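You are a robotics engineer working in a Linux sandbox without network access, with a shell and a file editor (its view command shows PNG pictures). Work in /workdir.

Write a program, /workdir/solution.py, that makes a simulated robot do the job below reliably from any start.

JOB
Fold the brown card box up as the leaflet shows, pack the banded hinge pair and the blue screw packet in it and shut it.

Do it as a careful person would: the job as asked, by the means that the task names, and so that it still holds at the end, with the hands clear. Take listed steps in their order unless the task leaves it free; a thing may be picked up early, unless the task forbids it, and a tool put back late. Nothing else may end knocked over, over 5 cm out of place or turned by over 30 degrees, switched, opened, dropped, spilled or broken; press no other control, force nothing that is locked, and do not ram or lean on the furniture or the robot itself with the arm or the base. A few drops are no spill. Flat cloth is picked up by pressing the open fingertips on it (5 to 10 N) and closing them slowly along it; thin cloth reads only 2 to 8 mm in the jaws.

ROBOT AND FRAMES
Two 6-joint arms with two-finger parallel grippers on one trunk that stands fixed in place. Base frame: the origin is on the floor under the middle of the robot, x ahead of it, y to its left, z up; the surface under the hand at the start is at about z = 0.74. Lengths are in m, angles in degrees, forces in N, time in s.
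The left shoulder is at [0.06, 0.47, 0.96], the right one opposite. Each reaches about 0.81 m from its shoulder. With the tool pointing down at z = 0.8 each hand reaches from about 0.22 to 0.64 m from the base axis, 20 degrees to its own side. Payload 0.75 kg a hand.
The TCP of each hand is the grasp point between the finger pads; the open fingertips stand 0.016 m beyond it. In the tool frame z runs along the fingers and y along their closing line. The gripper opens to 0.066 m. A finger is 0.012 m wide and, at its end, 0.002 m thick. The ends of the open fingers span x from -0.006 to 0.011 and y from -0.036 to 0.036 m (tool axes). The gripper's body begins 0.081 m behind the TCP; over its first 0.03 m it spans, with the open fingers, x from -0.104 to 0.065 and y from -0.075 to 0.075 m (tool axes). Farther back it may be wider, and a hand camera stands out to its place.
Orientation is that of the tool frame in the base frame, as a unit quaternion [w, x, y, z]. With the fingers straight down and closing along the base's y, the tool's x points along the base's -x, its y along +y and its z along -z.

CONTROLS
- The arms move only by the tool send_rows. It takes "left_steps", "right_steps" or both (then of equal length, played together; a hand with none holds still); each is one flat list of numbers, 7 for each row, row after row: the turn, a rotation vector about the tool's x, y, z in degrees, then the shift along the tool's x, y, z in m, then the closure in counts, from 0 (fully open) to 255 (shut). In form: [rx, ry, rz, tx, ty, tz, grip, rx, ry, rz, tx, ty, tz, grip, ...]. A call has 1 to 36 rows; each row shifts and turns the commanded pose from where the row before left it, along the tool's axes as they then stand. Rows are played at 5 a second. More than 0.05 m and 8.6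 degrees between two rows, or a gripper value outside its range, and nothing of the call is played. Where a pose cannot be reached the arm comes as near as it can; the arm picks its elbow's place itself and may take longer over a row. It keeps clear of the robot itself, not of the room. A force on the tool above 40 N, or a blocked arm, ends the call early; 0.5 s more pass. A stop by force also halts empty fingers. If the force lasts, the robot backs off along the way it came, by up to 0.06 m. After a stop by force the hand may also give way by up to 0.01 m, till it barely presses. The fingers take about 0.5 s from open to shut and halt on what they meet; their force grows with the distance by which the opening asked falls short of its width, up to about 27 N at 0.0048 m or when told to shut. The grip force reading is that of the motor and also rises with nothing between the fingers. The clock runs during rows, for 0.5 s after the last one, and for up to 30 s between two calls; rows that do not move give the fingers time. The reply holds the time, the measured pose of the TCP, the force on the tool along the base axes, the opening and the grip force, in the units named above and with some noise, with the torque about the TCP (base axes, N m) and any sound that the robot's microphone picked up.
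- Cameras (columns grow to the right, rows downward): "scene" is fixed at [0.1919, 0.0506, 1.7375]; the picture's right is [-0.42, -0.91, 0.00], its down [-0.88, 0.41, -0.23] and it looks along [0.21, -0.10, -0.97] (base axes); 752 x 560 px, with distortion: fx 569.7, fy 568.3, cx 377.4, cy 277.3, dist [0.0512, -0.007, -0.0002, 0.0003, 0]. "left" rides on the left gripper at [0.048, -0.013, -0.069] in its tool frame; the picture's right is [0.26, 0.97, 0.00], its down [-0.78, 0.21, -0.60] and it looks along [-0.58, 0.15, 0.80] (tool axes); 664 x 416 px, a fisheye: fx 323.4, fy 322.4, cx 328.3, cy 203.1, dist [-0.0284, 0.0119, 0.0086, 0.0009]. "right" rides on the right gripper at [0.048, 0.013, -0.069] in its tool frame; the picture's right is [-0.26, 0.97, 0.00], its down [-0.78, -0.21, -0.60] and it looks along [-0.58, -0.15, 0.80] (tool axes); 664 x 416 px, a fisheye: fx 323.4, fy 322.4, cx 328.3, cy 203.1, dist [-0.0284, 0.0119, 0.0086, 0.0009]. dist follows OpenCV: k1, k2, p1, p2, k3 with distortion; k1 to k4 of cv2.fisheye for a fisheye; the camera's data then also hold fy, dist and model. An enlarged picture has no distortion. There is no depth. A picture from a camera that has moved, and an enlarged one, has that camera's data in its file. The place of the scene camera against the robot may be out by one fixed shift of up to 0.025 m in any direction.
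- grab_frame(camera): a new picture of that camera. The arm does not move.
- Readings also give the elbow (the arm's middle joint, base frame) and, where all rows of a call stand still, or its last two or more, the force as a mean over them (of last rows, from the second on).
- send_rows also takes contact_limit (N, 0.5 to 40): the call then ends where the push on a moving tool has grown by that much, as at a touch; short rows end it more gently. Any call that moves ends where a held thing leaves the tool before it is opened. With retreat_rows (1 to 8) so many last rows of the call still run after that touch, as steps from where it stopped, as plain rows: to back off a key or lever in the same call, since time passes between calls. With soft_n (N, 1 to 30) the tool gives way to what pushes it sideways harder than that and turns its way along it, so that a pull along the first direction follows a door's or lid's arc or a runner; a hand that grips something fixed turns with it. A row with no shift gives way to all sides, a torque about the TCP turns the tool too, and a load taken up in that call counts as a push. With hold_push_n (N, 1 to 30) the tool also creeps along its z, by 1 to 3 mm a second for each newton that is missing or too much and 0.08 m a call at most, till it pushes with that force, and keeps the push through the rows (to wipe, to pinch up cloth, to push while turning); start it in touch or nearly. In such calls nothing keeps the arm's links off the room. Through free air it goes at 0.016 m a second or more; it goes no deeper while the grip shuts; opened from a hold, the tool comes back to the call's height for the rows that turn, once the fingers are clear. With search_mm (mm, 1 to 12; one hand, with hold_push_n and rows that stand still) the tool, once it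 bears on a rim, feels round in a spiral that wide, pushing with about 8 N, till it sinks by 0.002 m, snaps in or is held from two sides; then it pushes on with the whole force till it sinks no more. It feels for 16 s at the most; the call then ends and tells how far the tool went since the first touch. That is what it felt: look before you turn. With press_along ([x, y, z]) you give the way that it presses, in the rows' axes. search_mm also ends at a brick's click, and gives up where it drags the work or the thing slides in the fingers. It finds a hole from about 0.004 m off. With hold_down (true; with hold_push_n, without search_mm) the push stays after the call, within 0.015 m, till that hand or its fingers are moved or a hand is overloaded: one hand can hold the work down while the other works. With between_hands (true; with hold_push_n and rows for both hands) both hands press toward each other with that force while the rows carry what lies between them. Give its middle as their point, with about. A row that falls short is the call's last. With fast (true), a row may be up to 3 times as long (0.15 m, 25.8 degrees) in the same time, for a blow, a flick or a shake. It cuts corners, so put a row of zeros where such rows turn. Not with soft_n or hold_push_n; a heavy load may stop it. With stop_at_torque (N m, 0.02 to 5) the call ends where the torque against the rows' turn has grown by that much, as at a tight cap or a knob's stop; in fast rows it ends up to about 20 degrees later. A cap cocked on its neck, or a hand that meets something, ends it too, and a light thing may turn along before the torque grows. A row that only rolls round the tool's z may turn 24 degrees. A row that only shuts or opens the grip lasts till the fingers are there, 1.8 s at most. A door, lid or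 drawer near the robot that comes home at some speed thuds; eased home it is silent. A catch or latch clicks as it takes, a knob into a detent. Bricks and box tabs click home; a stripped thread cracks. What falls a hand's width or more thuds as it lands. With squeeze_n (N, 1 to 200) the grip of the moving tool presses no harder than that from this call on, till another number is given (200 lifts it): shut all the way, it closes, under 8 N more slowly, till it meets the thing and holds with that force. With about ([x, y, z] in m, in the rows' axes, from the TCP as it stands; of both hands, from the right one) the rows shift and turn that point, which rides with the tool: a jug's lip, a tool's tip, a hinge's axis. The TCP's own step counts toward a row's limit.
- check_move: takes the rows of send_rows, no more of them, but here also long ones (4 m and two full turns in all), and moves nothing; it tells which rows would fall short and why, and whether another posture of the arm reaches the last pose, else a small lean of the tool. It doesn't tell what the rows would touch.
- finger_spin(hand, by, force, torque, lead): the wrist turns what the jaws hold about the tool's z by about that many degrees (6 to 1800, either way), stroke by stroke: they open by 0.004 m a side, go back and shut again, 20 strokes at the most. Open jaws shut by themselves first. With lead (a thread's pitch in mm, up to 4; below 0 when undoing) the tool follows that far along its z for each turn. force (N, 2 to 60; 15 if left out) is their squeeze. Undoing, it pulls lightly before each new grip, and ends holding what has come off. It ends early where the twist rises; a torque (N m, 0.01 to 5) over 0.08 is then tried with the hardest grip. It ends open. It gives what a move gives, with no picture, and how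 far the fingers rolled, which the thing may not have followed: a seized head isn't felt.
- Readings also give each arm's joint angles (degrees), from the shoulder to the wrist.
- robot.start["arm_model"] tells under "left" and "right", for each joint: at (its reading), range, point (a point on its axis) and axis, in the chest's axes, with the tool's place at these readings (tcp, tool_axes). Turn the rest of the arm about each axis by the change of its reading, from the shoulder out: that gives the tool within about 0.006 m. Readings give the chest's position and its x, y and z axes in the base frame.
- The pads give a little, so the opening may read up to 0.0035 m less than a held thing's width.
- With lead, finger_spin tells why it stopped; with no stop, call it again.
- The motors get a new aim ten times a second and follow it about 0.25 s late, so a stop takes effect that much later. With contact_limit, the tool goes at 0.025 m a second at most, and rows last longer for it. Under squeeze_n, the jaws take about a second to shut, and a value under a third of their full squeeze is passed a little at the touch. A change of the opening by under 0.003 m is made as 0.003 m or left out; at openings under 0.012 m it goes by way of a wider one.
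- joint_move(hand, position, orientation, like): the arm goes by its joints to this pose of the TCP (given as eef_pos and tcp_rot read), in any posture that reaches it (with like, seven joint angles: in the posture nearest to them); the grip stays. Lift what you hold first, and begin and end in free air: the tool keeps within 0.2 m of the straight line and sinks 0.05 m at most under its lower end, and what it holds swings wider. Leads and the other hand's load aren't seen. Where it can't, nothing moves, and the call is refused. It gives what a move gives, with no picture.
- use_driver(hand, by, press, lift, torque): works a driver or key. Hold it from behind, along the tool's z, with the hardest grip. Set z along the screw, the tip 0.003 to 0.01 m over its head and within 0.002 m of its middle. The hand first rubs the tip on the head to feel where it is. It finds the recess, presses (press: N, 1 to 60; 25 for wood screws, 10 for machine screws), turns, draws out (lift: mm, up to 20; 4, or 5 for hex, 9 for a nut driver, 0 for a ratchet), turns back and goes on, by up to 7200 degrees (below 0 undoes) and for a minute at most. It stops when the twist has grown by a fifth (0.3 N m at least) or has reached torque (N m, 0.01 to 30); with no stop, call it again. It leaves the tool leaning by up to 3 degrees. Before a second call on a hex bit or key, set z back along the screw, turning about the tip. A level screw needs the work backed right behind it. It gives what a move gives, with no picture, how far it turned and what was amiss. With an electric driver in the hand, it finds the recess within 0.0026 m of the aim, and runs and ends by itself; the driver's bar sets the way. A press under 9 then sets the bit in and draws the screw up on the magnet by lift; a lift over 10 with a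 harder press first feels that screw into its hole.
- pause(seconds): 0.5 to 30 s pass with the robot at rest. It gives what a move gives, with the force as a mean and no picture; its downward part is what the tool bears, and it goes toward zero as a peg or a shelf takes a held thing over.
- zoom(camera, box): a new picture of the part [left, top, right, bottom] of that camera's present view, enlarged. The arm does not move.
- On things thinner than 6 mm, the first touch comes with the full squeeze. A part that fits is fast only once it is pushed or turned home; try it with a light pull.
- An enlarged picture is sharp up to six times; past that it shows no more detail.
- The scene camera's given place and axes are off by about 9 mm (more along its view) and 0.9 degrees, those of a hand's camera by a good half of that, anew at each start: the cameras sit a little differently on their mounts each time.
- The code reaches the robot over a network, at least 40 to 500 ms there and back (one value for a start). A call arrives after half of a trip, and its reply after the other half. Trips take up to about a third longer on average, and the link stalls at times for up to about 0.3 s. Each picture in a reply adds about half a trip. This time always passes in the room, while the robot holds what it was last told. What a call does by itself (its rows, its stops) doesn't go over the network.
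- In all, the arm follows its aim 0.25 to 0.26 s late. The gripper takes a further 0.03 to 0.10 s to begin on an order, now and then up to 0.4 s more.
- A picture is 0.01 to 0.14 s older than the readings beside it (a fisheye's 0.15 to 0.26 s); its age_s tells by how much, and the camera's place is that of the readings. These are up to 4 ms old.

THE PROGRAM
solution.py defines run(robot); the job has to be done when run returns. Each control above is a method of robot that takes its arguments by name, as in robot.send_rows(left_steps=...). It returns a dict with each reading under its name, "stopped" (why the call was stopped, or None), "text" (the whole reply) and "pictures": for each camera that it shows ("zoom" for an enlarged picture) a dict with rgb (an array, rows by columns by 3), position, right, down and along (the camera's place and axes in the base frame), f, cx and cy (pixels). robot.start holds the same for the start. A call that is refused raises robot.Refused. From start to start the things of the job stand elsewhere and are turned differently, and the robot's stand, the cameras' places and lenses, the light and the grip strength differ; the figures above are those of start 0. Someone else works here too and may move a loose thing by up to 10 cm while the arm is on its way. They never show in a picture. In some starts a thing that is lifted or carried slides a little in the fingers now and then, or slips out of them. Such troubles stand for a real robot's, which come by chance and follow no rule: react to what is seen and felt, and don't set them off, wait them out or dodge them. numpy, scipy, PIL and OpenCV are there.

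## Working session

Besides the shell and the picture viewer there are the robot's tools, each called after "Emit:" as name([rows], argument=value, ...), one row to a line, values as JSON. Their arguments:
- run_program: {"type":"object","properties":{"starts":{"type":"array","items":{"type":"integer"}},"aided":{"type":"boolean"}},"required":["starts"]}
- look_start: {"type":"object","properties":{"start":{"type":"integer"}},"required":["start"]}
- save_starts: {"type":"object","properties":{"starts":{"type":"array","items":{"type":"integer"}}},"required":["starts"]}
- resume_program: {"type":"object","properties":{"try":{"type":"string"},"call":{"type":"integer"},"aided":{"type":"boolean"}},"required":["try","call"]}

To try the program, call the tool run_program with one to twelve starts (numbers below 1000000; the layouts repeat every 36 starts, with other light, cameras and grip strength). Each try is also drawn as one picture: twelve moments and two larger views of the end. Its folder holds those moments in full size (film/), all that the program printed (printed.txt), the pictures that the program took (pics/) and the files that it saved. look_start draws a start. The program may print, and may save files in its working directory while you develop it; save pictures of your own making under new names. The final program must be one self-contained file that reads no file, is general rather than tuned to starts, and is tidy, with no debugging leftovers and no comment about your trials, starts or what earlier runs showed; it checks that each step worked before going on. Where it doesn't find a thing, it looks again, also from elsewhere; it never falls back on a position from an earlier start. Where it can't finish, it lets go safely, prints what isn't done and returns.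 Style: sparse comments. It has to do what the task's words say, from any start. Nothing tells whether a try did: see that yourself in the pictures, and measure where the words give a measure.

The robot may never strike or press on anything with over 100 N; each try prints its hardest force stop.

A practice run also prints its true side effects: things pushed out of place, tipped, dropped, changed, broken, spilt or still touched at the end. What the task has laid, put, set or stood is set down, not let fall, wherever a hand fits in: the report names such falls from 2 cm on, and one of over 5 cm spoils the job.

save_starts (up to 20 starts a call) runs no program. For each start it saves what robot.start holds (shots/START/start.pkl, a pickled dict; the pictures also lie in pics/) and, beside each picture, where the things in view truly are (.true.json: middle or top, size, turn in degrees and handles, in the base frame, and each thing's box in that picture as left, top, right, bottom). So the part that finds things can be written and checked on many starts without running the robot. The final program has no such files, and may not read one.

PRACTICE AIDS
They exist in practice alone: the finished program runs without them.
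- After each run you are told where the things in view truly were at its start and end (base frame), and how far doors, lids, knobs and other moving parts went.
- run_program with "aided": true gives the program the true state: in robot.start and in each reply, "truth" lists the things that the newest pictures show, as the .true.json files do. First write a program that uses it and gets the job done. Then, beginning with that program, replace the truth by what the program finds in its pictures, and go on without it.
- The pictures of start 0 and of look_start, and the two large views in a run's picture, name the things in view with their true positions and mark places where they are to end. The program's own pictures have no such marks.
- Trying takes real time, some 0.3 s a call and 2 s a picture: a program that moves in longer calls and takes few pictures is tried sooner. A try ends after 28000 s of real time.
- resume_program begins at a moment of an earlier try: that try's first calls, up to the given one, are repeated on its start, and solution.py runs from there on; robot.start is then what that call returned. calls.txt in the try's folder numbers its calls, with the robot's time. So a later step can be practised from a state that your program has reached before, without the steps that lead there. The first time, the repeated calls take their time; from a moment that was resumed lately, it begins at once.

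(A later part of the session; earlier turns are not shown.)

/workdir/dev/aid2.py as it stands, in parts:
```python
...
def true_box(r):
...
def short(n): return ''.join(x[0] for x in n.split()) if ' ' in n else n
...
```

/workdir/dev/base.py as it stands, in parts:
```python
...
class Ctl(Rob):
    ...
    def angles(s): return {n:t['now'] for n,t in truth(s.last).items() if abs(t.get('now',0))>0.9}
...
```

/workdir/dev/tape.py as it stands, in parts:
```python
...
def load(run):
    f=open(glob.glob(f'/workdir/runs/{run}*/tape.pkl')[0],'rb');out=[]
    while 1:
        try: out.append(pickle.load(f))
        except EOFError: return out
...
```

```bash
cd /workdir; cat dev/drive.py dev/exp.py dev/ed.py dev/chk.py dev/aid2.py dev/tape.py dev/t14.py dev/build.py; ls runs | tail -20; ls runs/051_start0; cat runs/051_start0/log.txt | tail -120
```

```text
"""Dev only: runs the job with a log of every move, and of the tracker's error against the truth."""
import sys,os,pickle,traceback;sys.path.insert(0,'/workdir/dev')
from aid2 import *
from tape import Count
import prog
LOG=None
def log(*a): print(*a,file=LOG,flush=True)
NAMES={HINGE:'banded hinge pair',PACKET:'blue screw packet'}
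class Dev(Job):
    cheat=True;I={};bias=np.zeros(3);said={};seen='';T=None
    def note(s,r):
        super().note(r);s.seen+=r['text']+'\n';s.true(r)
    def true(s,r):
        s.I={**s.I,**{n:t for n,t in truth(r).items() if n in NAMES.values()}};b=true_box(r)
        if b: s.T=b._replace(angles={**(s.T.angles if s.T else {}),**b.angles})
    def play(s,paths,**k):
        try: super().play(paths,**k)
        except Upset as e: s.seen+='UPSET '+str(e)[:60]+'\n';raise
        finally:
            f=sys._getframe(1)
            while f.f_code.co_name in('move','swing','stand','park','come','leave','survey'): f=f.f_back
            s.say(f'{f.f_code.co_name}/{sys._getframe(1).f_code.co_name[:2]}',*paths)
    def say(s,tag,*hs):
        r=s.reading
        odd=[l.replace('the held thing left the tool; the commanded pose is now the measured one','SLIP').replace('stopped in row','row')[:130] for l in s.seen.split('\n') if l.strip() and not l.startswith(('left_','right_','chest','t:','truth','left joints','right joints','stops so','hardest press'))];s.seen=''
        ch={n:v for n,v in (s.T.angles if s.T else {}).items() if abs(v-s.said.get(n,0))>2};s.said={**s.said,**ch}
        log(s.robot.n,tag,*[f"|{h[0]} e{s.miss(h).round().astype(int).tolist()} F{np.round(r[h+'_wrist_force']).astype(int).tolist()} w{s.gap(h):.0f}/{r[h+'_gripper_force']:.0f}".replace(', ',',') for h in hs],
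            *[f'{short(n)}{v:.0f}' for n,v in ch.items()],*([f'@{s.T.x:.0f},{s.T.y:.0f},{s.T.yaw:.1f}'] if s.T else []),*['!'+x for x in odd])
    def view(s,*a,**k):
        v=super().view(*a,**k);s.true(s.robot.last);return v
    def look(s,*names,**k):
        before=s.box;super().look(*names,**k);T=s.T
        if T is None: log('LOOK',np.array(s.box[:3]),*[f'{short(n)}{s.box.angle(n):.0f}' for n in names]);return
        T=Box(*(s.bias+T[:3]),T.angles);e=np.array(s.box[:3])-T[:3];e[2]=wrap(e[2]);d={n:s.box.angle(n)-T.angle(n) for n in PANELS}
        bad=np.abs(e).max()>6 or any(abs(d[n])>8 for n in names)
        log('LOOK',s.robot.n,'t%.0f'%s.reading['t'],e,*[f'{short(n)}{T.angle(n):.0f}{d[n]:+.0f}' for n in PANELS if n in names or abs(d[n])>12],'BAD'*int(bad),'agree %.2f'%agreement(s.views,s.box)[0])
        s.looks.append((s.robot.n,tuple(before),names,tuple(T)));pickle.dump(s.looks,open('looks.pkl','wb'))
        if s.cheat: s.box=T if bad else s.box.folded({n:T.angle(n) for n in d if abs(d[n])>12})
    def tell(s,tag,it):
        t=s.I.get(NAMES[it.kind]);log(tag,s.robot.n,it.kind.name[:5],np.array(it[1:]),*([np.array(it[1:3])-1000*np.array(t['centre'][:2]),'%.0f'%wrap(it.yaw-t['yaw'],180),'z%.0f tilt%s'%(1000*t['centre'][2],t.get('tilt'))] if t else []))
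    def find(s,kind):
        it=super().find(kind);s.tell('FIND',it);return it
    def free_spot(s,*a):
        it=super().free_spot(*a);log('SPOT',np.array(it[1:]),'clear %.0f'%s.clearance(s.grasp(it)));return it
    def map_table(s):
        super().map_table()
        for it in s.items.values(): s.tell('MAP',it)
        cv2.imwrite('map.png',np.uint8(np.dstack([s.bare*200,s.needed_room()*150,(s.room==0)*255]))[::-1,::-1])
    def attempt(s,*m):
        def wrapped(f):
            try: f()
            except Upset as e: log('ATTEMPT',e);raise
        super().attempt(*[lambda f=f:wrapped(f) for f in m])
STAGES=['get_ready','clear_way','raise_sides','fold_ears','fold_front','crease_lid','raise_lid','pack','shut']
def drive(robot,cls=Dev,last=None,skip=()):
    global LOG;LOG=open('log.txt','w');c=Count(robot);j=cls(c);j.looks=[];j.true(c.start);on=c.stage is None
    if not on:
        stage,run=c.stage.split('@');d=pickle.load(open(f'/workdir/runs/{run}/state_{stage}.pkl','rb'));j.__dict__.update(d);j.box=Box(*j.box)
    try:
        for name in STAGES:
            on=on or name==stage
            if not on or name in skip or not hasattr(j,name): continue
            log('##',name,c.n,'t%.0f'%j.reading['t'])
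            if j.box: pickle.dump({**{k:v for k,v in j.__dict__.items() if k not in('robot','views','I','reading','looks','heard')},'box':tuple(j.box)},open(f'state_{name}.pkl','wb'))
            getattr(j,name)()
            if name=='get_ready' and j.T: j.bias=wrap(np.array(j.box[:3])-j.T[:3])
            if name=='get_ready': log('CAL',np.round(j.fits,2).tolist(),np.array(j.box[:3])-j.T[:3] if j.T else '','\n',j.x[3:16],'\n',j.x[16:29],'\n',j.x[29:])
            if name==last: break
        print('DONE',name,'t%.0f'%j.reading['t'])
    except Failed as e: print('FAILED',name,e);log('FAILED',name,e)
    except Exception: print(traceback.format_exc()[-900:])
"""Dev only: a job resumed in mid stage, with the calibration of an earlier try."""
from drive import *
import drive as D
def resumed(robot,cls=Dev):
    D.LOG=open('log.txt','w');c=Count(robot);j=cls(c);j.looks=[];stage,run=c.stage.split('@')
    d=pickle.load(open(f'/workdir/runs/{run}/state_{stage}.pkl','rb'));j.__dict__.update(d);j.true(c.start);j.said={}
    j.box=Box(*(j.bias+j.T[:3]),j.T.angles)
    for h,a in j.arms.items(): a.restart(c.start);a.way=a.way._replace(gap=OPEN)
    pickle.dump(d,open(f'state_{stage}.pkl','wb'))
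    return j
def guarded(f):
    def run(robot):
        try: f(robot)
        except Failed as e: log('FAILED',e)
        except Exception: print(traceback.format_exc()[-900:])
    return run
def sub(f,a,b):
    s=open(f).read();assert s.count(a)==1,(f,a,s.count(a));open(f,'w').write(s.replace(a,b))
def between(f,a,b,new):
    s=open(f).read();i=s.index(a);j=s.index(b,i) if b else len(s);open(f,'w').write(s[:i]+new+s[j:])
"""Dry run: reach, joint limits, and clearance between the arms and to the table."""
import sys;sys.path.insert(0,'/workdir/dev')
from aid2 import *
import os, hand, itertools, pickle
from scipy.spatial import cKDTree
def cloud(P):
    out=[P]
    for i,j in itertools.combinations(range(len(P)),2):
        n=int(norm(P[i]-P[j])/8)+1;out.append(P[i]+(P[j]-P[i])*np.linspace(0,1,n+1)[:,None])
    A=np.vstack(out);return A[np.unique((A/6).round(),axis=0,return_index=True)[1]]
CL={}
def body(arm,way):
    g=int(round(way.gap/6)*6)
    if g not in CL: CL[g]={n:cloud(P*1000)-TIP for n,P in hand.parts(g/1000).items()}
    B={n:(way.tip+P@way.R.T,0) for n,P in CL[g].items()};pts=arm.chain(arm.q)[3];B['arm']=(np.linspace(pts[3],pts[2],20),45);return B
class Fake:
    n=0;stage=None
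    def __init__(s): s.start=pickle.load(open('/workdir/shots/25/start.pkl','rb'))
    def __getattr__(s,n): return lambda **k: s.start
class Dry(Job):
    worst={};rows=0
    def play(s,paths,**k):
        n=max(len(p) for p in paths.values());s.rows+=n+4
        for i in range(n):
            for h,p in paths.items():
                a=s.arms[h];q0=a.q;a.row(p[min(i,len(p)-1)]);w=a.way
                s.low(h[0]+' limit',min((a.q-LOWEST).min(),(HIGHEST-a.q).min()),'q%d'%(1+np.minimum(a.q-LOWEST,HIGHEST-a.q).argmin()));s.low(h[0]+' jump',-np.abs(a.q-q0).max())
                s.low(h[0]+' reach',606-norm(a.chain(a.q)[3][3]-a.shoulder));s.low(h[0]+' q5',abs(a.q[4]))
                B=body(a,w);s.low(h[0]+' table',*min((P[:,2].min()-r-TABLE,n) for n,(P,r) in B.items() if n[0]!='f'))
                s.low(h[0]+' body',min((P[P[:,2]<860,0].min(initial=999)-r for P,r in B.values()))-172)
                if h=='right':
                    rod=np.array([(x,-168,z) for x in range(337,490,10) for z in(770,800,830,868)]);T=cKDTree(rod);s.low('r rod',*min((T.query(P,distance_upper_bound=90)[0].min()-r,n) for n,(P,r) in B.items()))
            if i%2==0 and norm(s.arms['left'].way.tip-s.arms['right'].way.tip)<400:
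                A,B=(body(a,a.way) for a in s.arms.values())
                T={m:(cKDTree(P),r) for m,(P,r) in B.items()};s.low('hands',*min((t.query(P,distance_upper_bound=40+r+r2)[0].min()-r-r2,n+'/'+m) for n,(P,r2) in A.items() for m,(t,r) in T.items()))
        f=sys._getframe(1)
        while f.f_code.co_name in('move','swing','stand','park','come','leave','survey'): f=f.f_back
        lim={'limit':5,'jump':-14,'reach':10,'q5':8,'table':12,'body':12,'hands':25,'rod':20}
        bad=[f'{k} {v:.0f}{n}' for k,(v,n) in s.worst.items() if v<lim[k.split()[-1]]]
        if bad: print(f.f_code.co_name,f.f_lineno,bad)
        s.worst.clear()
    def low(s,k,v,n=''):
        if v<s.worst.get(k,(1e9,))[0]: s.worst[k]=(v,n)
    def settle(s,h): pass
    def miss(s,h): return np.zeros(3)
    def gap(s,h): return s.arms[h].way.gap or 9
    def attempt(s,*m):
        for f in m: f()
    def lock_front(s): super().lock_front();s.box=s.box.folded({'front wall':90})
    def look(s,*names,**k):
        s.stand(**{h:s.post(h) for h in HANDS})
        for n in names:
            a=s.box.angle(n);s.box=s.box.folded({n:{'front wall':max(a,47),'inner wall':35,'back wall':max(a,36),'lid':a}.get(n,next((b for b in(20,38,64,95) if b>a+1),95))})
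if __name__=='__main__':
    j=Dry(Fake());j.box=Box(*eval(os.environ.get('B','420,120,17')),{});j.outer_x=int(sys.argv[1]);j.park(*HANDS)
    for n in sys.argv[2:] or ['raise_sides','fold_ears','fold_front','crease_lid','raise_lid','shut']: print('##',n,j.rows//5);getattr(j,n)()
"""Dev only: truth access and printing."""
import numpy as np
from prog import *
np.set_printoptions(precision=1,suppress=True,linewidth=200)
PIV={'back wall':(0,71.6),'near side':(-86.5,0),'front wall':(0,-71.6),'far side':(86.5,0)}
def rename(n): return n.replace('brown card box ','').replace('left','near').replace('right','far').replace('lid wing','wing').replace('lid flap','flap')
def truth(r): return {rename(t['name']):t for t in r.get('truth',[])}
def true_box(r):
    T=truth(r)
    if 'brown card box' not in T: return None
    A=[(0,0)];B=[T['brown card box']['centre'][:2]]
    for n,v in PIV.items():
        if n in T: A.append(v);B.append(T[n]['pivot'][:2])
    A=np.array(A,float);B=np.array(B)*1000;a=A-A.mean(0);b=B-B.mean(0)
    yaw=atan((a[:,0]*b[:,1]-a[:,1]*b[:,0]).sum(),(a*b).sum()) if len(A)>2 else T['brown card box']['yaw']
    return Box(*(B.mean(0)-rz(yaw)[:2,:2]@A.mean(0)),yaw,{n:t['now'] for n,t in T.items() if 'now' in t and n in PANELS})
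def short(n): return ''.join(x[0] for x in n.split()) if ' ' in n else n
def overlay(view,box,scale=.6):
    im=np.clip(view.rgb,0,255).astype(np.uint8)[...,::-1].copy();im[view.known==0]//=3
    for c in cv2.findContours(view.card,cv2.RETR_LIST,cv2.CHAIN_APPROX_NONE)[0]: im[c[:,0,1],c[:,0,0]]=(255,160,0)
    if box is not None:
        o=view.outline(box)
        if o:
            for (u,v),m in zip(view.project(np.vstack(list(box.place(o).values()))),view.misses(box,o)): cv2.circle(im,(int(round(u)),int(round(v))),1,(0,255,0) if abs(m)<2 else (0,0,255),-1)
    return cv2.resize(im,(int(920*scale),int(620*scale)),interpolation=cv2.INTER_AREA)
def sheet(ims,n=3,path='/tmp/a.png'):
    ims=list(ims)
    while len(ims)%n: ims.append(ims[0]*0)
    cv2.imwrite(path,np.vstack([np.hstack(ims[i:i+n]) for i in range(0,len(ims),n)]))
"""Dev only: records a try's replies, and on resume_program replays them so the program regains its own state."""
import pickle, os, sys, glob, builtins, numpy as np, cv2, copy
def pack(r):
    r=dict(r);r['pictures']={k:{**c,'rgb':cv2.imencode('.png',c['rgb'],[cv2.IMWRITE_PNG_COMPRESSION,1])[1]} for k,c in r.get('pictures',{}).items()};return r
def unpack(r):
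    r=dict(r);r['pictures']={k:{**c,'rgb':cv2.imdecode(c['rgb'],1)} for k,c in r['pictures'].items()};return r
def load(run):
    f=open(glob.glob(f'/workdir/runs/{run}*/tape.pkl')[0],'rb');out=[]
    while 1:
        try: out.append(pickle.load(f))
        except EOFError: return out
class Tape:
    def __init__(s,robot,old=None):
        s.robot=robot;s.old=old or [];s.n=0;s.out=open('tape.pkl','wb') if robot else None;s.say=builtins.print;s.warned=False
        if robot:
            s.Refused=robot.Refused
            if robot.start['t']>0:
                run,n=open('/workdir/dev/resume.txt').read().split();s.old=load(run)[:int(n)+1]
                assert abs(s.old[-1][2]['t']-robot.start['t'])<0.6,(s.old[-1][2]['t'],robot.start['t'])
                builtins.print=lambda *a,**k: s.say(*a,**k) if s.n>=len(s.old)-1 else None
        else: s.Refused=RuntimeError
        s.start=unpack(s.old[0][2]) if s.old else robot.start
        s.keep('start',{},s.start)
    def keep(s,name,k,r):
        if s.out: pickle.dump((name,k,pack(r)),s.out);s.out.flush()
    def __getattr__(s,name):
        def call(**k):
            if s.n+1<len(s.old):
                s.n+=1;n0,k0,r=s.old[s.n];assert n0==name,(s.n,n0,name)
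                for a in k:
                    if a.endswith('steps') and not s.warned and (a not in k0 or len(k[a])!=len(k0[a]) or np.abs(np.array(k[a])-k0[a]).max()>1e-3): s.say('REPLAY DIFFERS at call',s.n);s.warned=True
                if s.out: pickle.dump((n0,k0,r),s.out)
                return unpack(r)
            if not s.robot: raise SystemExit('tape ends')
            r=getattr(s.robot,name)(**k);s.n+=1;s.keep(name,k,r);return r
        return call

class Count:
    """No replay: only records, numbering the calls on from the resumed one."""
    def __init__(s,robot):
        s.robot=robot;s.start=robot.start;s.Refused=robot.Refused;s.stage,s.n=None,0;s.out=open('tape.pkl','wb')
        if robot.start['t']>0: s.stage,n=open('/workdir/dev/resume.txt').read().split();s.n=int(n)
        if s.stage: s.start={**s.start,'pictures':unpack(pickle.load(open(f"/workdir/runs/{s.stage.split('@')[1]}/tape.pkl",'rb'))[2])['pictures']}
        for i in range(s.n+1): pickle.dump(('start',{},pack(s.start) if i in(0,s.n) else {**s.start,'pictures':{}}),s.out)
    def __getattr__(s,name):
        def call(**k):
            r=s.last=getattr(s.robot,name)(**k);s.n+=1;pickle.dump((name,k,pack(r)),s.out);s.out.flush();return r
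        return call
import sys;sys.path.insert(0,'/workdir/dev')
from aid2 import *
from tape import load,unpack
def tip(run,a,b):
    T=load(run);old=None
    for i in range(a,min(b,len(T))):
        n,k,r=T[i];B=true_box(r)
        if not B or 'inner wall' not in B.angles: continue
        f,w,n_=[B.angle(x) for x in FRONT]
        C=vec(-71.6-50.1*cos(f)-6.6*cos(f+w),1.5+50.1*sin(f)+6.6*sin(f+w));t=f+w+n_
        E=C+49.7*vec(-cos(t),sin(t))
        print(i,'%.1f %.1f %.1f tot %.1f'%(f,w,n_,w+n_),'C',C,'end',E,'w%.1f'%(1000*r.get('right_grip_width',0)),'ears %.1f %.1f'%(B.angle('far front ear'),B.angle('near front ear')),'click'*('click' in r['text']))
if __name__=='__main__': tip(sys.argv[1],int(sys.argv[2]),int(sys.argv[3]))
import glob
def source(): return '\n\n'.join(open(f).read() for f in sorted(glob.glob('/workdir/src/*.py')))
if __name__=='__main__':
    import sys
    open(sys.argv[1] if len(sys.argv)>1 else '/workdir/dev/prog.py','w').write(source())
038_start8
039_start0
039_start22
039_start24
039_start8
040_start0
040_start11
040_start12
040_start27
041_start0
042_start0
043_start0
044_start0
045_start0
046_start0
047_start0
048_start0
049_start0
050_start0
051_start0
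calls.txt
film
film.png
log.txt
looks.pkl
pics
printed.txt
solution.py
state_crease_lid.pkl
state_pack.pkl
state_raise_lid.pkl
state_shut.pkl
tape.pkl
568 look/st |l e[2,1,1] F[2,0,1] w66/0 |r e[1,-1,0] F[2,2,0] w66/0 @350,45,4.0
LOOK 571 t1493 [ 1.3 -0.3 -0.8] bw33-1  agree 0.92
## pack 571 t1493
572 look/st |l e[1,1,0] F[4,0,0] w66/0 |r e[1,1,0] F[3,2,0] w66/0 @350,45,4.0
LOOK 575 t1496 [ 1.3 -0.1 -0.8]  agree 0.94
576 find/st |r e[-2,-1,1] F[2,2,0] w66/0 @350,45,4.0
FIND 577 hinge [ 329.  -210.5   86. ] [-8.  -4.5] -2 z749 tilt0
578 carry/sw |r e[-1,0,0] F[-3,-2,1] w66/0 |l e[0,-1,0] F[4,0,2] w66/0 @350,45,4.0
579 carry/mo |r e[2,2,-3] F[2,2,1] w66/0 @350,45,4.0
580 carry/mo |r e[1,1,14] F[-6,-6,37] w66/0 @350,45,4.0
ATTEMPT a finger has landed on something
581 back_out/mo |r e[1,1,14] F[-4,-4,36] w66/0 @350,45,3.8
582 back_out/mo |r e[-1,-2,3] F[0,-1,-3] w66/0 @350,45,4.0
583 back_out/mo |r e[-2,-2,2] F[0,-1,-3] w66/0 @350,45,4.0
584 look/st |l e[-1,2,-2] F[-3,0,-2] w66/0 |r e[-1,2,5] F[1,1,-1] w66/0 @350,45,4.0
LOOK 587 t1517 [ 1.2 -0.1 -0.9]  agree 0.91
588 find/st |r e[-2,-4,-2] F[2,2,0] w66/0 @350,45,4.0
590 find/st |r e[0,2,1] F[3,2,1] w66/0 @350,45,4.0
FIND 591 hinge [ 275.  -213.5   84. ] [-8.  -5.5] 1 z749 tilt0
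592 carry/sw |r e[2,-1,0] F[-2,-3,1] w66/0 |l e[-1,-1,1] F[3,0,1] w66/0 @350,45,3.8
593 carry/mo |r e[0,0,0] F[1,0,2] w66/0 @350,45,3.8
594 carry/mo |r e[-1,1,-2] F[0,2,2] w66/0 @350,45,3.8
595 carry/mo |r e[-1,0,-3] F[-1,0,5] w43/28 @350,45,3.8
596 carry/mo |r e[-1,-1,-5] F[0,-1,-6] w43/27 @350,45,3.8
597 carry/mo |r e[-1,1,1] F[-3,-8,-3] w43/27 @350,45,3.6
598 carry/mo |r e[0,-1,-2] F[-5,-9,-3] w43/27 @350,45,3.6
599 carry/mo |r e[2,2,4] F[1,2,-2] w43/27 @350,45,3.6
600 carry/mo |r e[0,-2,-2] F[1,2,7] w43/27 bw32 @351,42,3.6
601 carry/mo |r e[1,0,-2] F[3,5,7] w54/0 @351,38,3.3
602 carry/mo |r e[1,2,5] F[0,-1,-2] w54/0 @351,38,3.3
603 look/st |l e[2,-1,2] F[-2,0,-1] w66/0 |r e[2,0,5] F[3,2,1] w66/0 @351,38,3.0
LOOK 606 t1556 [ 0.4  0.3 -0.1]  agree 0.85
607 find/st |r e[0,-1,-2] F[-3,-6,-2] w66/0 @351,38,3.2
FIND 608 hinge [353.   20.5   4. ] [-4.   0.5] 1 z752 tilt0
609 look/st |l e[-1,0,-2] F[2,1,1] w66/0 |r e[-1,0,1] F[4,3,1] w66/0 @351,38,3.0
LOOK 612 t1571 [ 0.3  0.4 -0.2]  agree 0.87
613 find/st |r e[-2,0,1] F[-5,-1,0] w66/0 @351,38,3.0
FIND 614 screw [ 558.5 -273.5  124. ] [-11.5  -2.5] 2 z751 tilt0
615 carry/sw |r e[2,0,1] F[-6,-2,1] w66/0 |l e[-2,1,-1] F[3,0,0] w66/0 @351,38,3.0
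616 carry/mo |r e[0,0,0] F[1,1,2] w66/0 @351,38,3.0
617 carry/mo |r e[-2,-1,-4] F[-2,0,1] w66/0 @351,38,3.0
618 carry/mo |r e[-1,0,-4] F[0,0,5] w40/27 @351,38,3.0
619 carry/mo |r e[0,0,-3] F[-1,0,-3] w40/27 @351,38,3.0
620 carry/mo |r e[-3,-1,1] F[-4,-7,0] w40/27 @351,38,3.3
621 carry/mo |r e[0,1,0] F[-5,-8,0] w40/27 @351,38,3.3
622 carry/mo |r e[2,-1,1] F[1,2,1] w40/27 @351,38,3.3
623 carry/mo |r e[0,-1,0] F[-2,-2,5] w40/26 @351,38,3.3
624 carry/mo |r e[-1,-1,0] F[0,0,4] w51/0 @351,38,3.3
625 carry/mo |r e[3,0,5] F[3,5,-1] w51/0 @351,38,3.3
626 look/st |l e[1,0,1] F[-3,1,-2] w66/0 |r e[1,0,1] F[4,2,0] w66/0 @351,38,3.0
LOOK 629 t1613 [ 0.5  0.2 -0. ]  agree 0.82
630 find/st |r e[1,0,1] F[-2,-7,-2] w66/0 @351,38,3.2
FIND 631 screw [341.   71.5   4. ] [-6.  -0.5] 0 z754 tilt0
## shut 631 t1620
632 lid_over/sw |r e[-2,-1,0] F[3,2,-2] w50/0 |l e[-1,0,1] F[1,0,-1] w66/0 @351,38,3.3
633 lid_over/mo |r e[-1,0,1] F[-2,-3,2] w50/0 @351,38,3.3
634 lid_over/mo |r e[1,-1,-1] F[-2,-6,1] w50/0 bw30 lid-1 @350,92,-0.9
635 lid_over/sw |l e[0,-1,-1] F[-3,-2,2] w7/0 @350,93,-1.0
636 lid_over/mo |l e[0,0,0] F[-2,-1,3] w7/0 bw32 @350,94,-0.9
637 lid_over/mo |l e[1,2,-2] F[-2,4,1] w14/0 bw90 lid10 wt79 @350,94,-0.8
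638 lid_over/mo |l e[2,-3,9] F[-9,14,23] w59/0 nbe100 lid49 fbe100 @351,93,-1.2
639 lid_over/mo |r e[0,3,-1] F[2,3,-2] w50/0 @351,92,-1.2
640 lid_over/mo |l e[4,-5,13] F[-6,9,20] w60/0 lid51 @352,91,-1.2
641 tuck/mo |r e[2,1,0] F[-2,-4,2] w50/0 flap71 @353,90,-1.4
642 tuck/mo |r e[0,4,4] F[-1,-5,0] w50/0 flap104 @353,89,-1.6
643 tuck/tu |r e[-1,8,9] F[3,-1,0] w50/0 |l e[5,-7,19] F[-6,8,24] w62/0 lid56 flap110 @354,89,-1.6
644 tuck/mo |l e[6,-7,21] F[-6,6,26] w61/0 @354,89,-1.6
645 tuck/mo |r e[-1,-1,2] F[3,4,-3] w50/0 flap66 @354,88,-1.6
646 tuck/mo |l e[0,0,0] F[-2,2,6] w62/0 lid62 @354,88,-2.0 !row 4 (left hand): the force on the tool passed its limit at 41 N (the readings are from after the stop); the commanded pose is no !UPSET row 4 (left hand): the force on the tool passed i
ATTEMPT stopped in row 4 (left hand): the force on the tool passed its limit at 41 N (the readings are from after the stop); the commanded pose is now the measured one
647 back_out/mo |l e[0,0,0] F[0,1,2] w66/0 nbe94 fbe94 @354,88,-2.0
648 back_out/mo |l e[0,0,-2] F[3,-2,-3] w66/0 bw81 nbe90 lid45 @354,88,-2.0
649 back_out/mo |l e[1,0,-1] F[0,0,-2] w66/0 bw71 lid42 @354,88,-2.0
650 back_out/mo |r e[-1,-1,-2] F[0,0,1] w62/0 @354,88,-2.0
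651 back_out/mo |r e[-1,0,-2] F[2,3,-2] w62/0 @354,88,-2.0
652 back_out/mo |r e[1,-1,0] F[-1,0,-2] w62/0 bw69 @354,88,-2.0
653 look/st |l e[-1,0,-1] F[3,0,1] w66/0 |r e[2,0,1] F[1,1,-2] w66/0 lid34 @354,88,-2.0
LOOK 656 t1689 [ 0.8 -0.8 -0.4] bw69-19 lid34+0 BAD agree 0.88
657 lid_over/sw |r e[-3,0,-2] F[-2,-3,1] w50/0 |l e[2,-1,0] F[3,0,0] w66/0 @354,88,-2.0
658 lid_over/mo |r e[-1,0,1] F[-2,-3,2] w50/0 bw50 @354,88,-2.0
659 lid_over/mo |r e[3,-2,-2] F[-2,-4,2] w50/0 @355,92,-1.1
660 lid_over/sw |l e[1,0,-1] F[0,0,2] w8/0 @355,93,-1.3
661 lid_over/mo |l e[0,1,1] F[-2,1,3] w6/0 bw60 @355,93,-1.2
662 lid_over/mo |l e[0,0,1] F[-2,3,2] w50/0 bw83 lid50 @355,93,-1.2
663 lid_over/mo |l e[0,-4,10] F[-7,8,19] w58/0 bw91 @355,93,-0.8
664 lid_over/mo |r e[0,-1,-3] F[2,4,-2] w50/0 @355,93,-1.2
665 lid_over/mo |l e[1,-6,14] F[-10,12,29] w60/0 nbe100 lid62 fbe99 @356,93,-1.2
666 tuck/mo |r e[1,0,-1] F[-2,-4,1] w50/0 lid60 @357,91,-1.2
667 tuck/mo |r e[0,3,4] F[-2,-5,2] w50/0 nbe97 lid56 flap114 @357,91,-1.2
668 tuck/tu |r e[0,8,10] F[0,-1,1] w50/0 |l e[4,-8,20] F[-8,9,27] w62/0 @358,90,-1.6
669 tuck/mo |l e[0,0,0] F[0,0,2] w64/0 nbe93 fbe94 flap110 @359,89,-1.6 !row 2 (left hand): the force on the tool passed its limit at 42 N (the readings are from after the stop); the commanded pose is no !UPSET row 2 (left hand): the force on the tool passed i
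ATTEMPT stopped in row 2 (left hand): the force on the tool passed its limit at 42 N (the readings are from after the stop); the commanded pose is now the measured one
670 back_out/mo |l e[0,0,0] F[0,0,3] w64/0 nbe90 fbe92 @359,89,-1.6
671 back_out/mo |l e[-1,1,-2] F[3,-2,-2] w64/0 bw77 lid45 flap66 @359,89,-1.6
672 back_out/mo |l e[0,2,-1] F[0,0,-2] w64/0 bw66 lid41 @359,89,-1.6
673 back_out/mo |r e[0,-1,-1] F[-1,0,0] w62/0 @359,89,-1.6
674 back_out/mo |r e[0,0,-2] F[3,3,-2] w62/0 @359,89,-1.6
675 back_out/mo |r e[1,-2,1] F[0,-1,-1] w62/0 @359,89,-1.6
676 look/st |l e[-2,2,0] F[3,0,-1] w64/0 |r e[1,-1,0] F[2,2,-1] w66/0 lid35 @359,89,-1.7
LOOK 679 t1741 [ 0.7 -0.1 -0.4] bw64-14 lid35-1 BAD agree 0.91
680 lid_over/sw |r e[-2,0,2] F[-3,-4,1] w50/0 |l e[0,-2,-1] F[4,1,1] w64/0 @359,89,-1.7
681 lid_over/mo |r e[0,0,-2] F[-2,-4,2] w50/0 bw50 @359,89,-1.6
682 lid_over/mo |r e[2,0,-2] F[-2,-6,2] w50/0 @359,95,-1.3
683 lid_over/sw |l e[-2,0,-2] F[-1,0,2] w8/0 @359,96,-1.0
684 lid_over/mo |l e[4,1,2] F[-3,2,2] w8/0 bw56 lid38 @359,96,-0.8
685 lid_over/mo |l e[4,0,4] F[-2,2,1] w51/0 bw83 lid51 @359,97,-0.8
686 lid_over/mo |l e[5,-5,11] F[-6,5,15] w59/0 bw91 lid60 @359,97,-0.8
687 lid_over/mo |r e[1,2,-1] F[4,4,-2] w50/0 @360,96,-1.2
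688 lid_over/mo |l e[6,-7,14] F[-6,5,19] w61/0 lid77 @360,96,-0.8
689 tuck/mo |r e[1,2,0] F[-3,-3,1] w50/0 @361,96,-1.2
690 tuck/mo |r e[0,2,3] F[-6,-9,2] w50/0 lid79 @361,96,-1.2
691 tuck/tu |r e[1,6,8] F[-1,-7,4] w50/0 |l e[8,-6,19] F[-9,11,24] w62/0 lid86 flap42 @363,95,-1.2
692 tuck/mo |l e[9,-6,20] F[-7,7,29] w62/0 @363,95,-0.8
693 tuck/mo |r e[-1,-1,1] F[2,3,-3] w50/0 @363,95,-0.8
694 tuck/mo |l e[9,-8,26] F[-4,2,32] w61/0 @363,95,-1.2
696 tuck/mo |l e[6,0,2] F[3,-2,-2] w64/0 bw74 lid57 fbe88 flap55 @364,96,-1.2
697 tuck/mo |r e[0,0,0] F[3,4,-2] w50/0 @364,96,-1.2
698 look/st |l e[2,1,3] F[4,0,0] w64/0 |r e[1,-1,2] F[1,0,-2] w66/0 lid50 @364,95,-1.0
LOOK 701 t1811 [ 0.4 -0.1 -0.9] bw74-20 lid50-3 flap55+35 BAD agree 0.81
FAILED shut the lid does not stay shut
```

```bash
cd /workdir; cat > dev/t17.py <<'E'
import sys;sys.path.insert(0,'/workdir/dev')
from aid2 import *
from tape import load,unpack
T=load(sys.argv[1]);old=None
N=['back wall','lid','flap','near wing','far wing','near back ear','far back ear','near side','far side','front wall']
for i in range(int(sys.argv[2]),min(int(sys.argv[3]),len(T))):
    n,k,r=T[i];B=true_box(r)
    if not B: continue
    s=' '.join(f'{short(x)}{B.angles[x]:.1f}' for x in N if x in B.angles)
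    if s!=old: print(i,s,np.round(r.get('left_wrist_force',0)))
    old=s
E
python dev/t17.py 051 631 702 | head -60; ls runs | grep 03[4-7]; python dev/t17.py 036 0 2000 | tail -30
```

```text
631 bw31.9 lid-0.1 flap57.6 nw96.8 fw99.6 nbe89.5 fbe90.0 ns88.7 fw89.5 0
632 bw31.9 flap57.6 nw96.8 nbe89.5 fbe90.0 ns88.7 fs88.7 fw89.5 [ 1.  0. -1.]
633 bw31.9 lid-0.1 flap57.6 nbe89.5 fbe90.0 ns88.7 fs88.7 fw89.5 [ 1. -0.  0.]
634 bw29.8 lid-0.7 flap57.6 nbe89.5 fbe90.0 ns88.7 fs88.7 fw89.5 [ 0.  0. -1.]
635 lid-0.8 flap57.6 nw96.8 nbe89.5 fbe90.0 ns88.7 fs88.7 fw89.5 [-3. -2.  2.]
636 bw32.1 lid-0.3 flap57.6 nw96.8 fw99.6 ns88.7 fs88.7 fw89.6 [-2. -1.  3.]
637 bw90.5 lid9.8 flap57.6 nw96.8 fw99.6 nbe90.0 fbe90.0 fw89.6 [-2.  4.  1.]
638 bw91.0 lid48.6 flap57.6 nw96.8 fw99.6 nbe100.2 fbe99.7 fw90.2 [-9. 14. 23.]
639 bw90.9 lid48.7 flap57.6 nw96.8 fw99.6 nbe100.2 fbe99.7 fw89.5 [-5.  7. 17.]
640 bw90.9 lid51.3 flap57.6 nw96.8 fw99.6 nbe100.2 fbe99.7 fw89.5 [-6.  9. 20.]
641 bw90.9 lid51.3 flap70.9 nw96.8 fw99.6 nbe100.2 fbe99.7 fs88.6 fw89.5 [-5.  6. 18.]
642 bw90.9 lid51.3 flap104.1 nw96.8 fw99.6 nbe99.9 fbe99.7 fw89.5 [-4.  7. 19.]
643 bw90.9 lid56.5 flap110.4 nw96.8 fw99.6 nbe99.8 fbe99.7 fw89.5 [-6.  8. 24.]
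644 bw90.9 lid57.9 flap109.5 nw96.8 fw99.6 nbe99.9 fbe99.7 fw89.5 [-6.  6. 26.]
645 bw90.9 lid58.0 flap66.5 nw96.7 fw99.6 nbe99.9 fbe99.7 fw89.5 [-5.  6. 27.]
646 bw90.8 lid62.2 flap66.3 nw96.7 fw99.6 nbe99.6 fbe99.7 fw89.5 [-2.  2.  6.]
647 bw90.6 lid62.5 flap66.3 nw96.7 fw99.6 nbe93.8 fbe94.0 fw89.5 [-0.  1.  2.]
648 bw80.6 lid45.4 flap66.2 nw96.7 fw99.6 nbe90.5 fbe92.3 fw89.5 [ 3. -2. -3.]
649 bw71.1 lid42.3 flap66.1 nw96.7 fw99.6 ns88.6 fs88.7 fw89.5 [ 0.  0. -2.]
650 bw70.2 lid42.1 flap66.1 nw96.7 fw99.6 ns88.6 fs88.7 fw89.5 [-1.  0. -2.]
651 bw69.4 lid42.0 flap66.1 nw96.7 fw99.6 nbe90.5 fbe92.3 fw89.5 [ 0. -1. -3.]
652 bw68.8 lid41.8 flap66.1 nw96.7 fw99.5 nbe90.5 fbe92.3 fw89.5 [ 1.  0. -1.]
653 lid33.9 flap66.1 nw96.7 fw99.5 ns88.6 fw89.5 [ 3. -0.  1.]
656 lid33.9 flap66.1 nw96.7 fw99.5 ns88.6 fs88.7 fw89.5 0
657 flap66.1 nw96.7 fw99.5 nbe90.5 fbe92.3 ns88.6 fs88.7 fw89.5 [3. 0. 0.]
658 bw49.5 nw96.7 fw99.5 nbe90.5 fbe92.3 ns88.6 fs88.7 fw89.5 [3. 0. 2.]
659 bw48.2 lid33.4 fw99.5 nbe90.5 fbe92.2 ns88.6 fs88.7 fw89.6 [2. 0. 1.]
660 lid33.4 flap66.1 nw96.7 nbe90.5 fbe92.2 ns88.6 fs88.7 fw89.6 [0. 0. 2.]
661 bw60.2 lid34.8 flap66.1 nw96.7 fw99.5 nbe90.5 fbe92.2 fw89.6 [-2.  1.  3.]
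662 bw83.4 lid49.7 flap66.0 nw96.7 fw99.5 nbe90.5 fbe92.2 fw89.6 [-2.  3.  2.]
663 bw90.6 lid51.5 flap66.0 nw96.7 fw99.5 nbe91.8 fbe92.2 fw89.6 [-7.  8. 19.]
664 bw90.6 lid51.5 flap66.0 nw96.7 fw99.5 nbe91.8 fbe92.2 fw89.5 [-5.  5. 15.]
665 bw90.9 lid62.5 flap66.0 nw96.7 fw99.5 nbe99.8 fbe99.4 fw89.5 [-10.  12.  29.]
666 bw90.9 lid60.3 flap66.0 nw96.7 fw99.5 nbe99.8 fbe99.4 fw89.5 [-6.  6. 23.]
667 bw90.8 lid55.9 flap114.3 nw96.7 fw99.5 nbe97.3 fbe97.4 fw89.5 [-6.  8. 26.]
668 bw90.8 lid57.7 flap113.4 nw96.7 fw99.5 nbe98.5 fbe98.7 fw89.5 [-8.  9. 27.]
669 bw90.5 lid56.8 flap110.3 nw96.7 fw99.5 nbe93.1 fbe94.4 fw89.5 [0. 0. 2.]
670 bw90.2 lid57.1 flap109.8 nw96.7 fw99.5 nbe90.5 fbe92.3 fw89.5 [0. 0. 3.]
671 bw76.8 lid44.9 flap66.4 nw96.7 fw99.5 nbe90.5 fbe92.3 fw89.5 [ 3. -2. -2.]
672 bw66.2 lid41.4 flap66.3 nw96.7 fw99.5 ns88.6 fs88.7 fw89.5 [ 0.  0. -2.]
673 bw65.6 lid41.2 flap66.3 nw96.7 fw99.5 ns88.6 fs88.7 fw89.5 [-0.  0. -2.]
674 bw65.0 lid41.1 flap66.3 nw96.7 fw99.5 ns88.6 fs88.7 fw89.5 [ 2.  0. -2.]
675 bw64.5 lid40.9 flap66.3 nw96.7 fw99.5 nbe90.5 fbe92.3 fw89.5 [-0. -0. -2.]
676 lid34.8 flap66.3 nw96.7 fw99.5 ns88.6 fs88.7 fw89.5 [ 3.  0. -1.]
680 flap66.3 nw96.7 fw99.5 nbe90.5 fbe92.3 ns88.6 fs88.7 fw89.5 [4. 1. 1.]
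681 bw49.7 nw96.7 fw99.5 nbe90.5 fbe92.3 ns88.6 fs88.7 fw89.5 [3. 0. 1.]
682 bw48.3 lid34.2 fw99.5 nbe90.5 fbe92.2 ns88.6 fs88.7 fw89.6 [3. 0. 2.]
683 lid34.2 flap66.2 nw96.7 nbe90.5 fbe92.2 ns88.6 fs88.7 fw89.6 [-1. -0.  2.]
684 bw55.9 lid37.6 flap66.1 nw96.7 fw99.5 nbe90.5 fbe92.2 fw89.6 [-3.  2.  2.]
685 bw83.0 lid50.6 flap66.1 nw96.7 fw99.5 nbe90.4 fbe92.2 fw89.6 [-2.  2.  1.]
686 bw90.6 lid60.2 flap66.1 nw96.7 fw99.5 nbe90.8 fbe92.2 fw89.6 [-6.  5. 15.]
687 bw90.6 lid59.9 flap66.1 nw96.7 fw99.5 nbe90.8 fbe92.2 fw89.5 [-5.  4. 14.]
688 bw90.6 lid76.9 flap66.1 nw96.7 fw99.5 nbe91.7 fbe92.2 fw89.5 [-6.  5. 19.]
689 bw90.6 lid76.9 flap66.1 nw96.7 fw99.5 nbe91.7 fbe92.2 fs88.7 fw89.5 [-4.  4. 16.]
690 bw89.8 lid79.2 flap66.1 nw96.7 fw99.5 nbe90.5 fbe92.2 fw89.5 [-6.  6. 18.]
691 bw89.0 lid85.9 flap41.8 nw96.7 fw99.5 nbe90.3 fbe92.2 fw89.5 [-9. 11. 24.]
692 bw89.6 lid85.5 flap41.9 nw96.7 fw99.5 nbe91.1 fbe92.5 fw89.5 [-7.  7. 29.]
693 bw90.6 lid84.5 flap43.4 nw96.7 fw99.5 nbe92.5 fbe93.7 fw89.5 [-4.  4. 25.]
694 bw90.6 lid84.5 flap43.5 nw96.7 fw99.5 nbe92.4 fbe93.6 fw89.6 [-4.  2. 32.]
695 bw90.6 lid84.5 flap43.5 nw96.6 fw99.5 nbe92.4 fbe93.6 fw89.5 [-2.  1. 34.]
034_start25
035_start25
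036_start25
037_start12
037_start19
037_start25
037_start27
037_start31
037_start33
037_start5
037_start8
0 bw0.0 lid-0.0 fw97.9 nbe88.0 fbe92.0 ns88.8 fs89.8 fw89.5 [ 1. -1. -3.]
332 lid-0.0 flap63.0 nw97.2 fw97.9 [4. 0. 1.]
333 bw0.0 lid-0.0 flap63.0 nw97.2 fw97.9 nbe88.0 fbe92.0 ns88.8 fs89.8 fw89.5 [ 4.  0. -0.]
335 bw0.1 lid-0.0 flap63.0 nw97.2 fw97.9 nbe88.0 fbe92.0 ns88.8 fs89.8 fw89.5 [ 2.  0. -1.]
338 bw0.1 lid-0.1 flap60.8 nw97.2 fw97.9 nbe88.0 fbe92.0 ns88.8 fs89.8 fw89.5 [ 4. -1.  1.]
339 bw77.3 lid3.4 flap36.0 nw97.2 fw97.9 nbe88.6 fbe92.0 ns88.8 fs89.8 fw89.5 [-5. 22. -1.]
341 bw41.8 lid1.0 flap55.9 nw97.2 fw97.9 nbe88.6 fbe92.0 ns88.8 fs89.8 fw89.5 [ 7. -5. -2.]
342 bw36.5 lid0.3 flap55.9 nw97.2 fw97.9 nbe88.6 fbe92.0 ns88.8 fs89.8 fw89.5 [ 4. -3. -1.]
344 bw36.3 lid0.3 flap55.9 nw97.2 fw97.9 nbe88.6 fbe92.0 ns88.8 fs89.8 fw89.5 [-0. -0. -2.]
350 bw84.6 lid4.6 flap55.9 nw97.2 fw97.8 nbe89.2 fbe92.0 ns88.8 fs89.8 fw89.5 [-2.  4.  1.]
351 bw90.8 lid15.9 flap55.9 nw97.2 fw97.8 nbe95.3 fbe95.8 ns88.8 fs89.8 fw90.5 [-3.  9.  5.]
352 bw91.0 lid44.7 flap55.9 nw97.2 fw97.8 nbe103.5 fbe103.8 ns88.8 fs89.8 fw90.5 [-3.  7.  3.]
353 bw91.0 lid49.8 flap55.9 nw97.2 fw97.8 nbe102.6 fbe102.9 ns88.9 fs89.8 fw90.1 [-2.  6.  3.]
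354 bw90.6 lid43.8 flap55.9 nw97.2 fw97.8 nbe94.6 fbe95.1 ns88.9 fs89.8 fw89.5 [-5.  4.  3.]
355 bw90.6 lid49.1 flap55.9 nw97.1 fw97.8 nbe94.4 fbe94.9 ns88.9 fs89.8 fw89.5 [-4.  3.  4.]
356 bw90.6 lid49.1 flap55.9 nw97.1 fw97.8 nbe94.4 fbe94.9 fs89.8 fw89.5 0
357 bw90.6 lid49.0 flap55.9 nw97.1 fw97.8 nbe94.4 fbe94.9 ns88.9 fs89.7 fw89.5 [-3.  2.  3.]
358 bw90.5 lid61.0 flap79.1 nw97.1 fw97.7 nbe91.5 fbe93.6 fs89.7 fw89.5 [-1.  2.  2.]
359 bw90.4 lid61.6 flap78.5 nw97.1 fw97.7 nbe89.9 fbe93.5 fs89.7 fw89.5 [-0.  2.  2.]
361 bw90.5 lid70.7 flap106.5 nw97.1 fw97.7 nbe90.0 fbe93.5 fs89.7 fw89.5 [-2.  5.  5.]
363 bw86.6 lid82.5 flap92.8 nw97.1 fw97.7 nbe89.3 fbe89.6 fs89.7 fw89.5 [-2.  4.  4.]
364 bw86.7 lid82.6 flap92.8 nw97.1 fw97.7 nbe89.3 fbe89.6 fs89.7 fw89.5 [-3.  4.  3.]
365 bw87.7 lid95.1 flap84.6 nw96.8 fw97.4 nbe89.8 fbe89.5 fs89.7 fw89.5 [-1.  2. 14.]
367 bw87.7 lid95.1 flap84.6 nw96.8 fw97.4 nbe89.7 fbe89.4 fs89.7 fw89.5 [ 4. -3. -2.]
368 nbe89.7 fw89.5 [ 4. -0.  0.]
```

```bash
cd /workdir; ls runs/051_start0/film; cat runs/051_start0/printed.txt | head; sed -n 1,60p runs/051_start0/log.txt | cut -c1-170
```

```text
00_901s.png
01_950s.png
02_1056s.png
03_1112s.png
04_1172s.png
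05_1235s.png
06_1373s.png
07_1447s.png
08_1524s.png
09_1607s.png
10_1801s.png
11_1812s.png
FAILED shut the lid does not stay shut
## crease_lid 370 t1001
371 hold/sw |l e[2,2,2] F[-2,3,0] w66/0 |r e[0,-2,0] F[3,2,0] w66/0 @353,150,0.2
372 hold/mo |l e[1,-1,-2] F[2,0,2] w66/0 @353,150,0.2
373 hold/mo |l e[-2,1,-1] F[1,-3,14] w66/0 @353,150,0.2
374 tow/to |l e[-1,6,-1] F[-4,6,11] w66/0 @401,58,2.5
375 tow/to |l e[1,5,-1] F[1,2,13] w66/0 @403,50,2.7
376 slide/mo |l e[-4,0,2] F[0,0,-2] w66/0 @403,50,2.5
377 look/st |l e[0,0,-1] F[4,0,1] w66/0 |r e[0,-2,-2] F[-4,-3,0] w66/0 @403,50,3.0
LOOK 380 t1022 [ 1.1 -0.9 -0.8]  agree 0.71
381 lift_edge/sw |l e[-1,0,0] F[1,-1,3] w51/0 |r e[0,2,0] F[3,2,0] w66/0 @403,50,2.7
382 lift_edge/mo |l e[-2,-1,-1] F[0,0,2] w51/0 @403,50,2.7
383 lift_edge/mo |l e[-1,0,-1] F[6,-3,21] w50/0 @403,50,2.7
384 lift_edge/mo |l e[-2,0,-1] F[7,-4,13] w50/0 @403,50,2.7
385 lift_edge/mo |l e[-3,1,-2] F[6,0,15] w51/1 @403,50,2.6
386 lift_edge/mo |l e[-5,2,-2] F[0,5,18] w45/10 @402,51,2.7
387 lift_edge/mo |l e[-3,-1,-1] F[-5,9,20] w41/7 flap48 @403,48,2.6
388 let_go/mo |l e[-1,0,0] F[-6,5,11] w40/0 flap20 @404,45,2.3
389 let_go/mo |l e[0,-2,0] F[4,-3,9] w65/0 @404,43,2.2
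390 let_go/mo |l e[1,-1,0] F[4,-2,-2] w66/0 @404,44,2.0
391 let_go/mo |l e[2,0,1] F[0,0,-3] w66/0 @404,44,2.0
392 look/st |l e[2,1,2] F[2,0,-2] w66/0 |r e[5,1,3] F[-2,-1,0] w66/0 @404,44,2.0
LOOK 395 t1056 [ 0.4 -1.  -0.2] flap20-2  agree 0.74
396 close_in/sw |l e[-3,-1,-1] F[1,0,3] w66/0 |r e[-3,-1,-6] F[3,2,1] w66/0 @404,44,2.5
397 close_in/mo |l e[-3,0,-1] F[1,0,2] w66/0 @404,44,2.4
398 close_in/mo |l e[0,0,-1] F[-3,3,2] w66/0 @405,40,2.0
399 close_in/mo |l e[1,-1,-1] F[7,-2,17] w66/0 @405,39,2.3
400 stroke/mo |l e[-1,0,-1] F[-1,2,18] w44/3 flap88 @405,40,2.3
401 let_go/mo |l e[-1,1,0] F[-4,6,14] w43/0 flap91 @405,40,2.3
402 let_go/mo |l e[-1,-1,0] F[3,-1,10] w65/0 flap46 @405,39,2.3
403 let_go/mo |l e[-1,0,-2] F[3,-2,-2] w66/0 @405,39,2.3
404 let_go/mo |l e[-1,0,0] F[0,0,-3] w66/0 @405,39,2.2
405 look/st |l e[0,0,-1] F[3,0,-1] w66/0 |r e[2,2,3] F[-3,-3,0] w66/0 @405,39,2.0
LOOK 408 t1093 [ 0.  -0.8 -0.1] flap46-2  agree 0.76
409 close_in/sw |l e[1,-1,1] F[-2,1,2] w66/0 |r e[-1,-4,0] F[2,2,1] w66/0 @405,39,2.3
410 close_in/mo |l e[-1,1,0] F[1,-1,2] w66/0 @405,39,2.3
411 close_in/mo |l e[0,-1,0] F[-4,2,1] w56/0 @405,36,2.6
412 close_in/mo |l e[1,-1,-1] F[5,-2,18] w56/0 @405,36,2.4
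413 stroke/mo |l e[-1,1,0] F[2,-1,19] w24/0 flap123 @404,38,2.9
414 let_go/mo |l e[-2,1,0] F[0,3,13] w24/0 @404,38,2.9
415 let_go/mo |l e[-1,-2,0] F[4,-5,10] w65/0 flap66 @405,35,2.6
416 let_go/mo |l e[0,-1,-1] F[2,-2,-3] w66/0 @405,36,2.7
417 let_go/mo |l e[1,-1,-1] F[0,0,-3] w66/0 @405,36,2.7
418 look/st |l e[1,1,-1] F[4,-1,1] w66/0 |r e[1,1,0] F[-3,-2,0] w66/0 @405,36,3.0
LOOK 421 t1126 [ 1.4 -0.4 -0.4] flap66+1  agree 0.73
422 hold/sw |l e[-3,0,3] F[-4,5,1] w66/0 |r e[-1,1,1] F[3,2,0] w66/0 @405,36,2.7
423 hold/mo |l e[2,1,-4] F[0,0,2] w66/0 @405,36,2.7
424 hold/mo |l e[0,1,-1] F[1,-1,9] w65/0 @404,36,2.7
425 tow/to |l e[-3,-3,-1] F[-1,-3,8] w65/0 @406,50,3.3
426 tow/to |l e[-7,-6,-1] F[-4,-3,11] w65/0 @406,50,3.3
427 slide/mo |l e[1,-1,1] F[-2,0,-2] w66/0 @408,51,3.4
428 look/st |l e[-1,1,-2] F[4,0,0] w66/0 |r e[3,0,1] F[-3,-2,-1] w66/0 @409,51,3.0
LOOK 431 t1145 [ 0.6 -0.8  0.2]  agree 0.73
432 lift_edge/sw |l e[1,1,-2] F[1,-1,1] w54/0 |r e[0,2,0] F[3,1,2] w66/0 @408,51,3.4
433 lift_edge/mo |l e[-1,2,-1] F[1,0,2] w54/0 @408,51,3.4
434 lift_edge/mo |l e[-2,1,-2] F[4,-4,22] w53/0 @408,51,3.4
435 lift_edge/mo |l e[-2,1,-2] F[3,-5,15] w52/2 @407,51,3.4
436 lift_edge/mo |l e[-3,4,-1] F[-2,0,17] w43/8 @405,54,3.6
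437 lift_edge/mo |l e[2,0,-1] F[-10,4,17] w39/8 nw44 @414,51,4.0
438 let_go/mo |l e[1,0,1] F[-6,2,8] w39/7 @414,51,4.0
439 let_go/mo |l e[2,-1,1] F[5,-4,5] w66/0 nw19 @415,51,3.9
```

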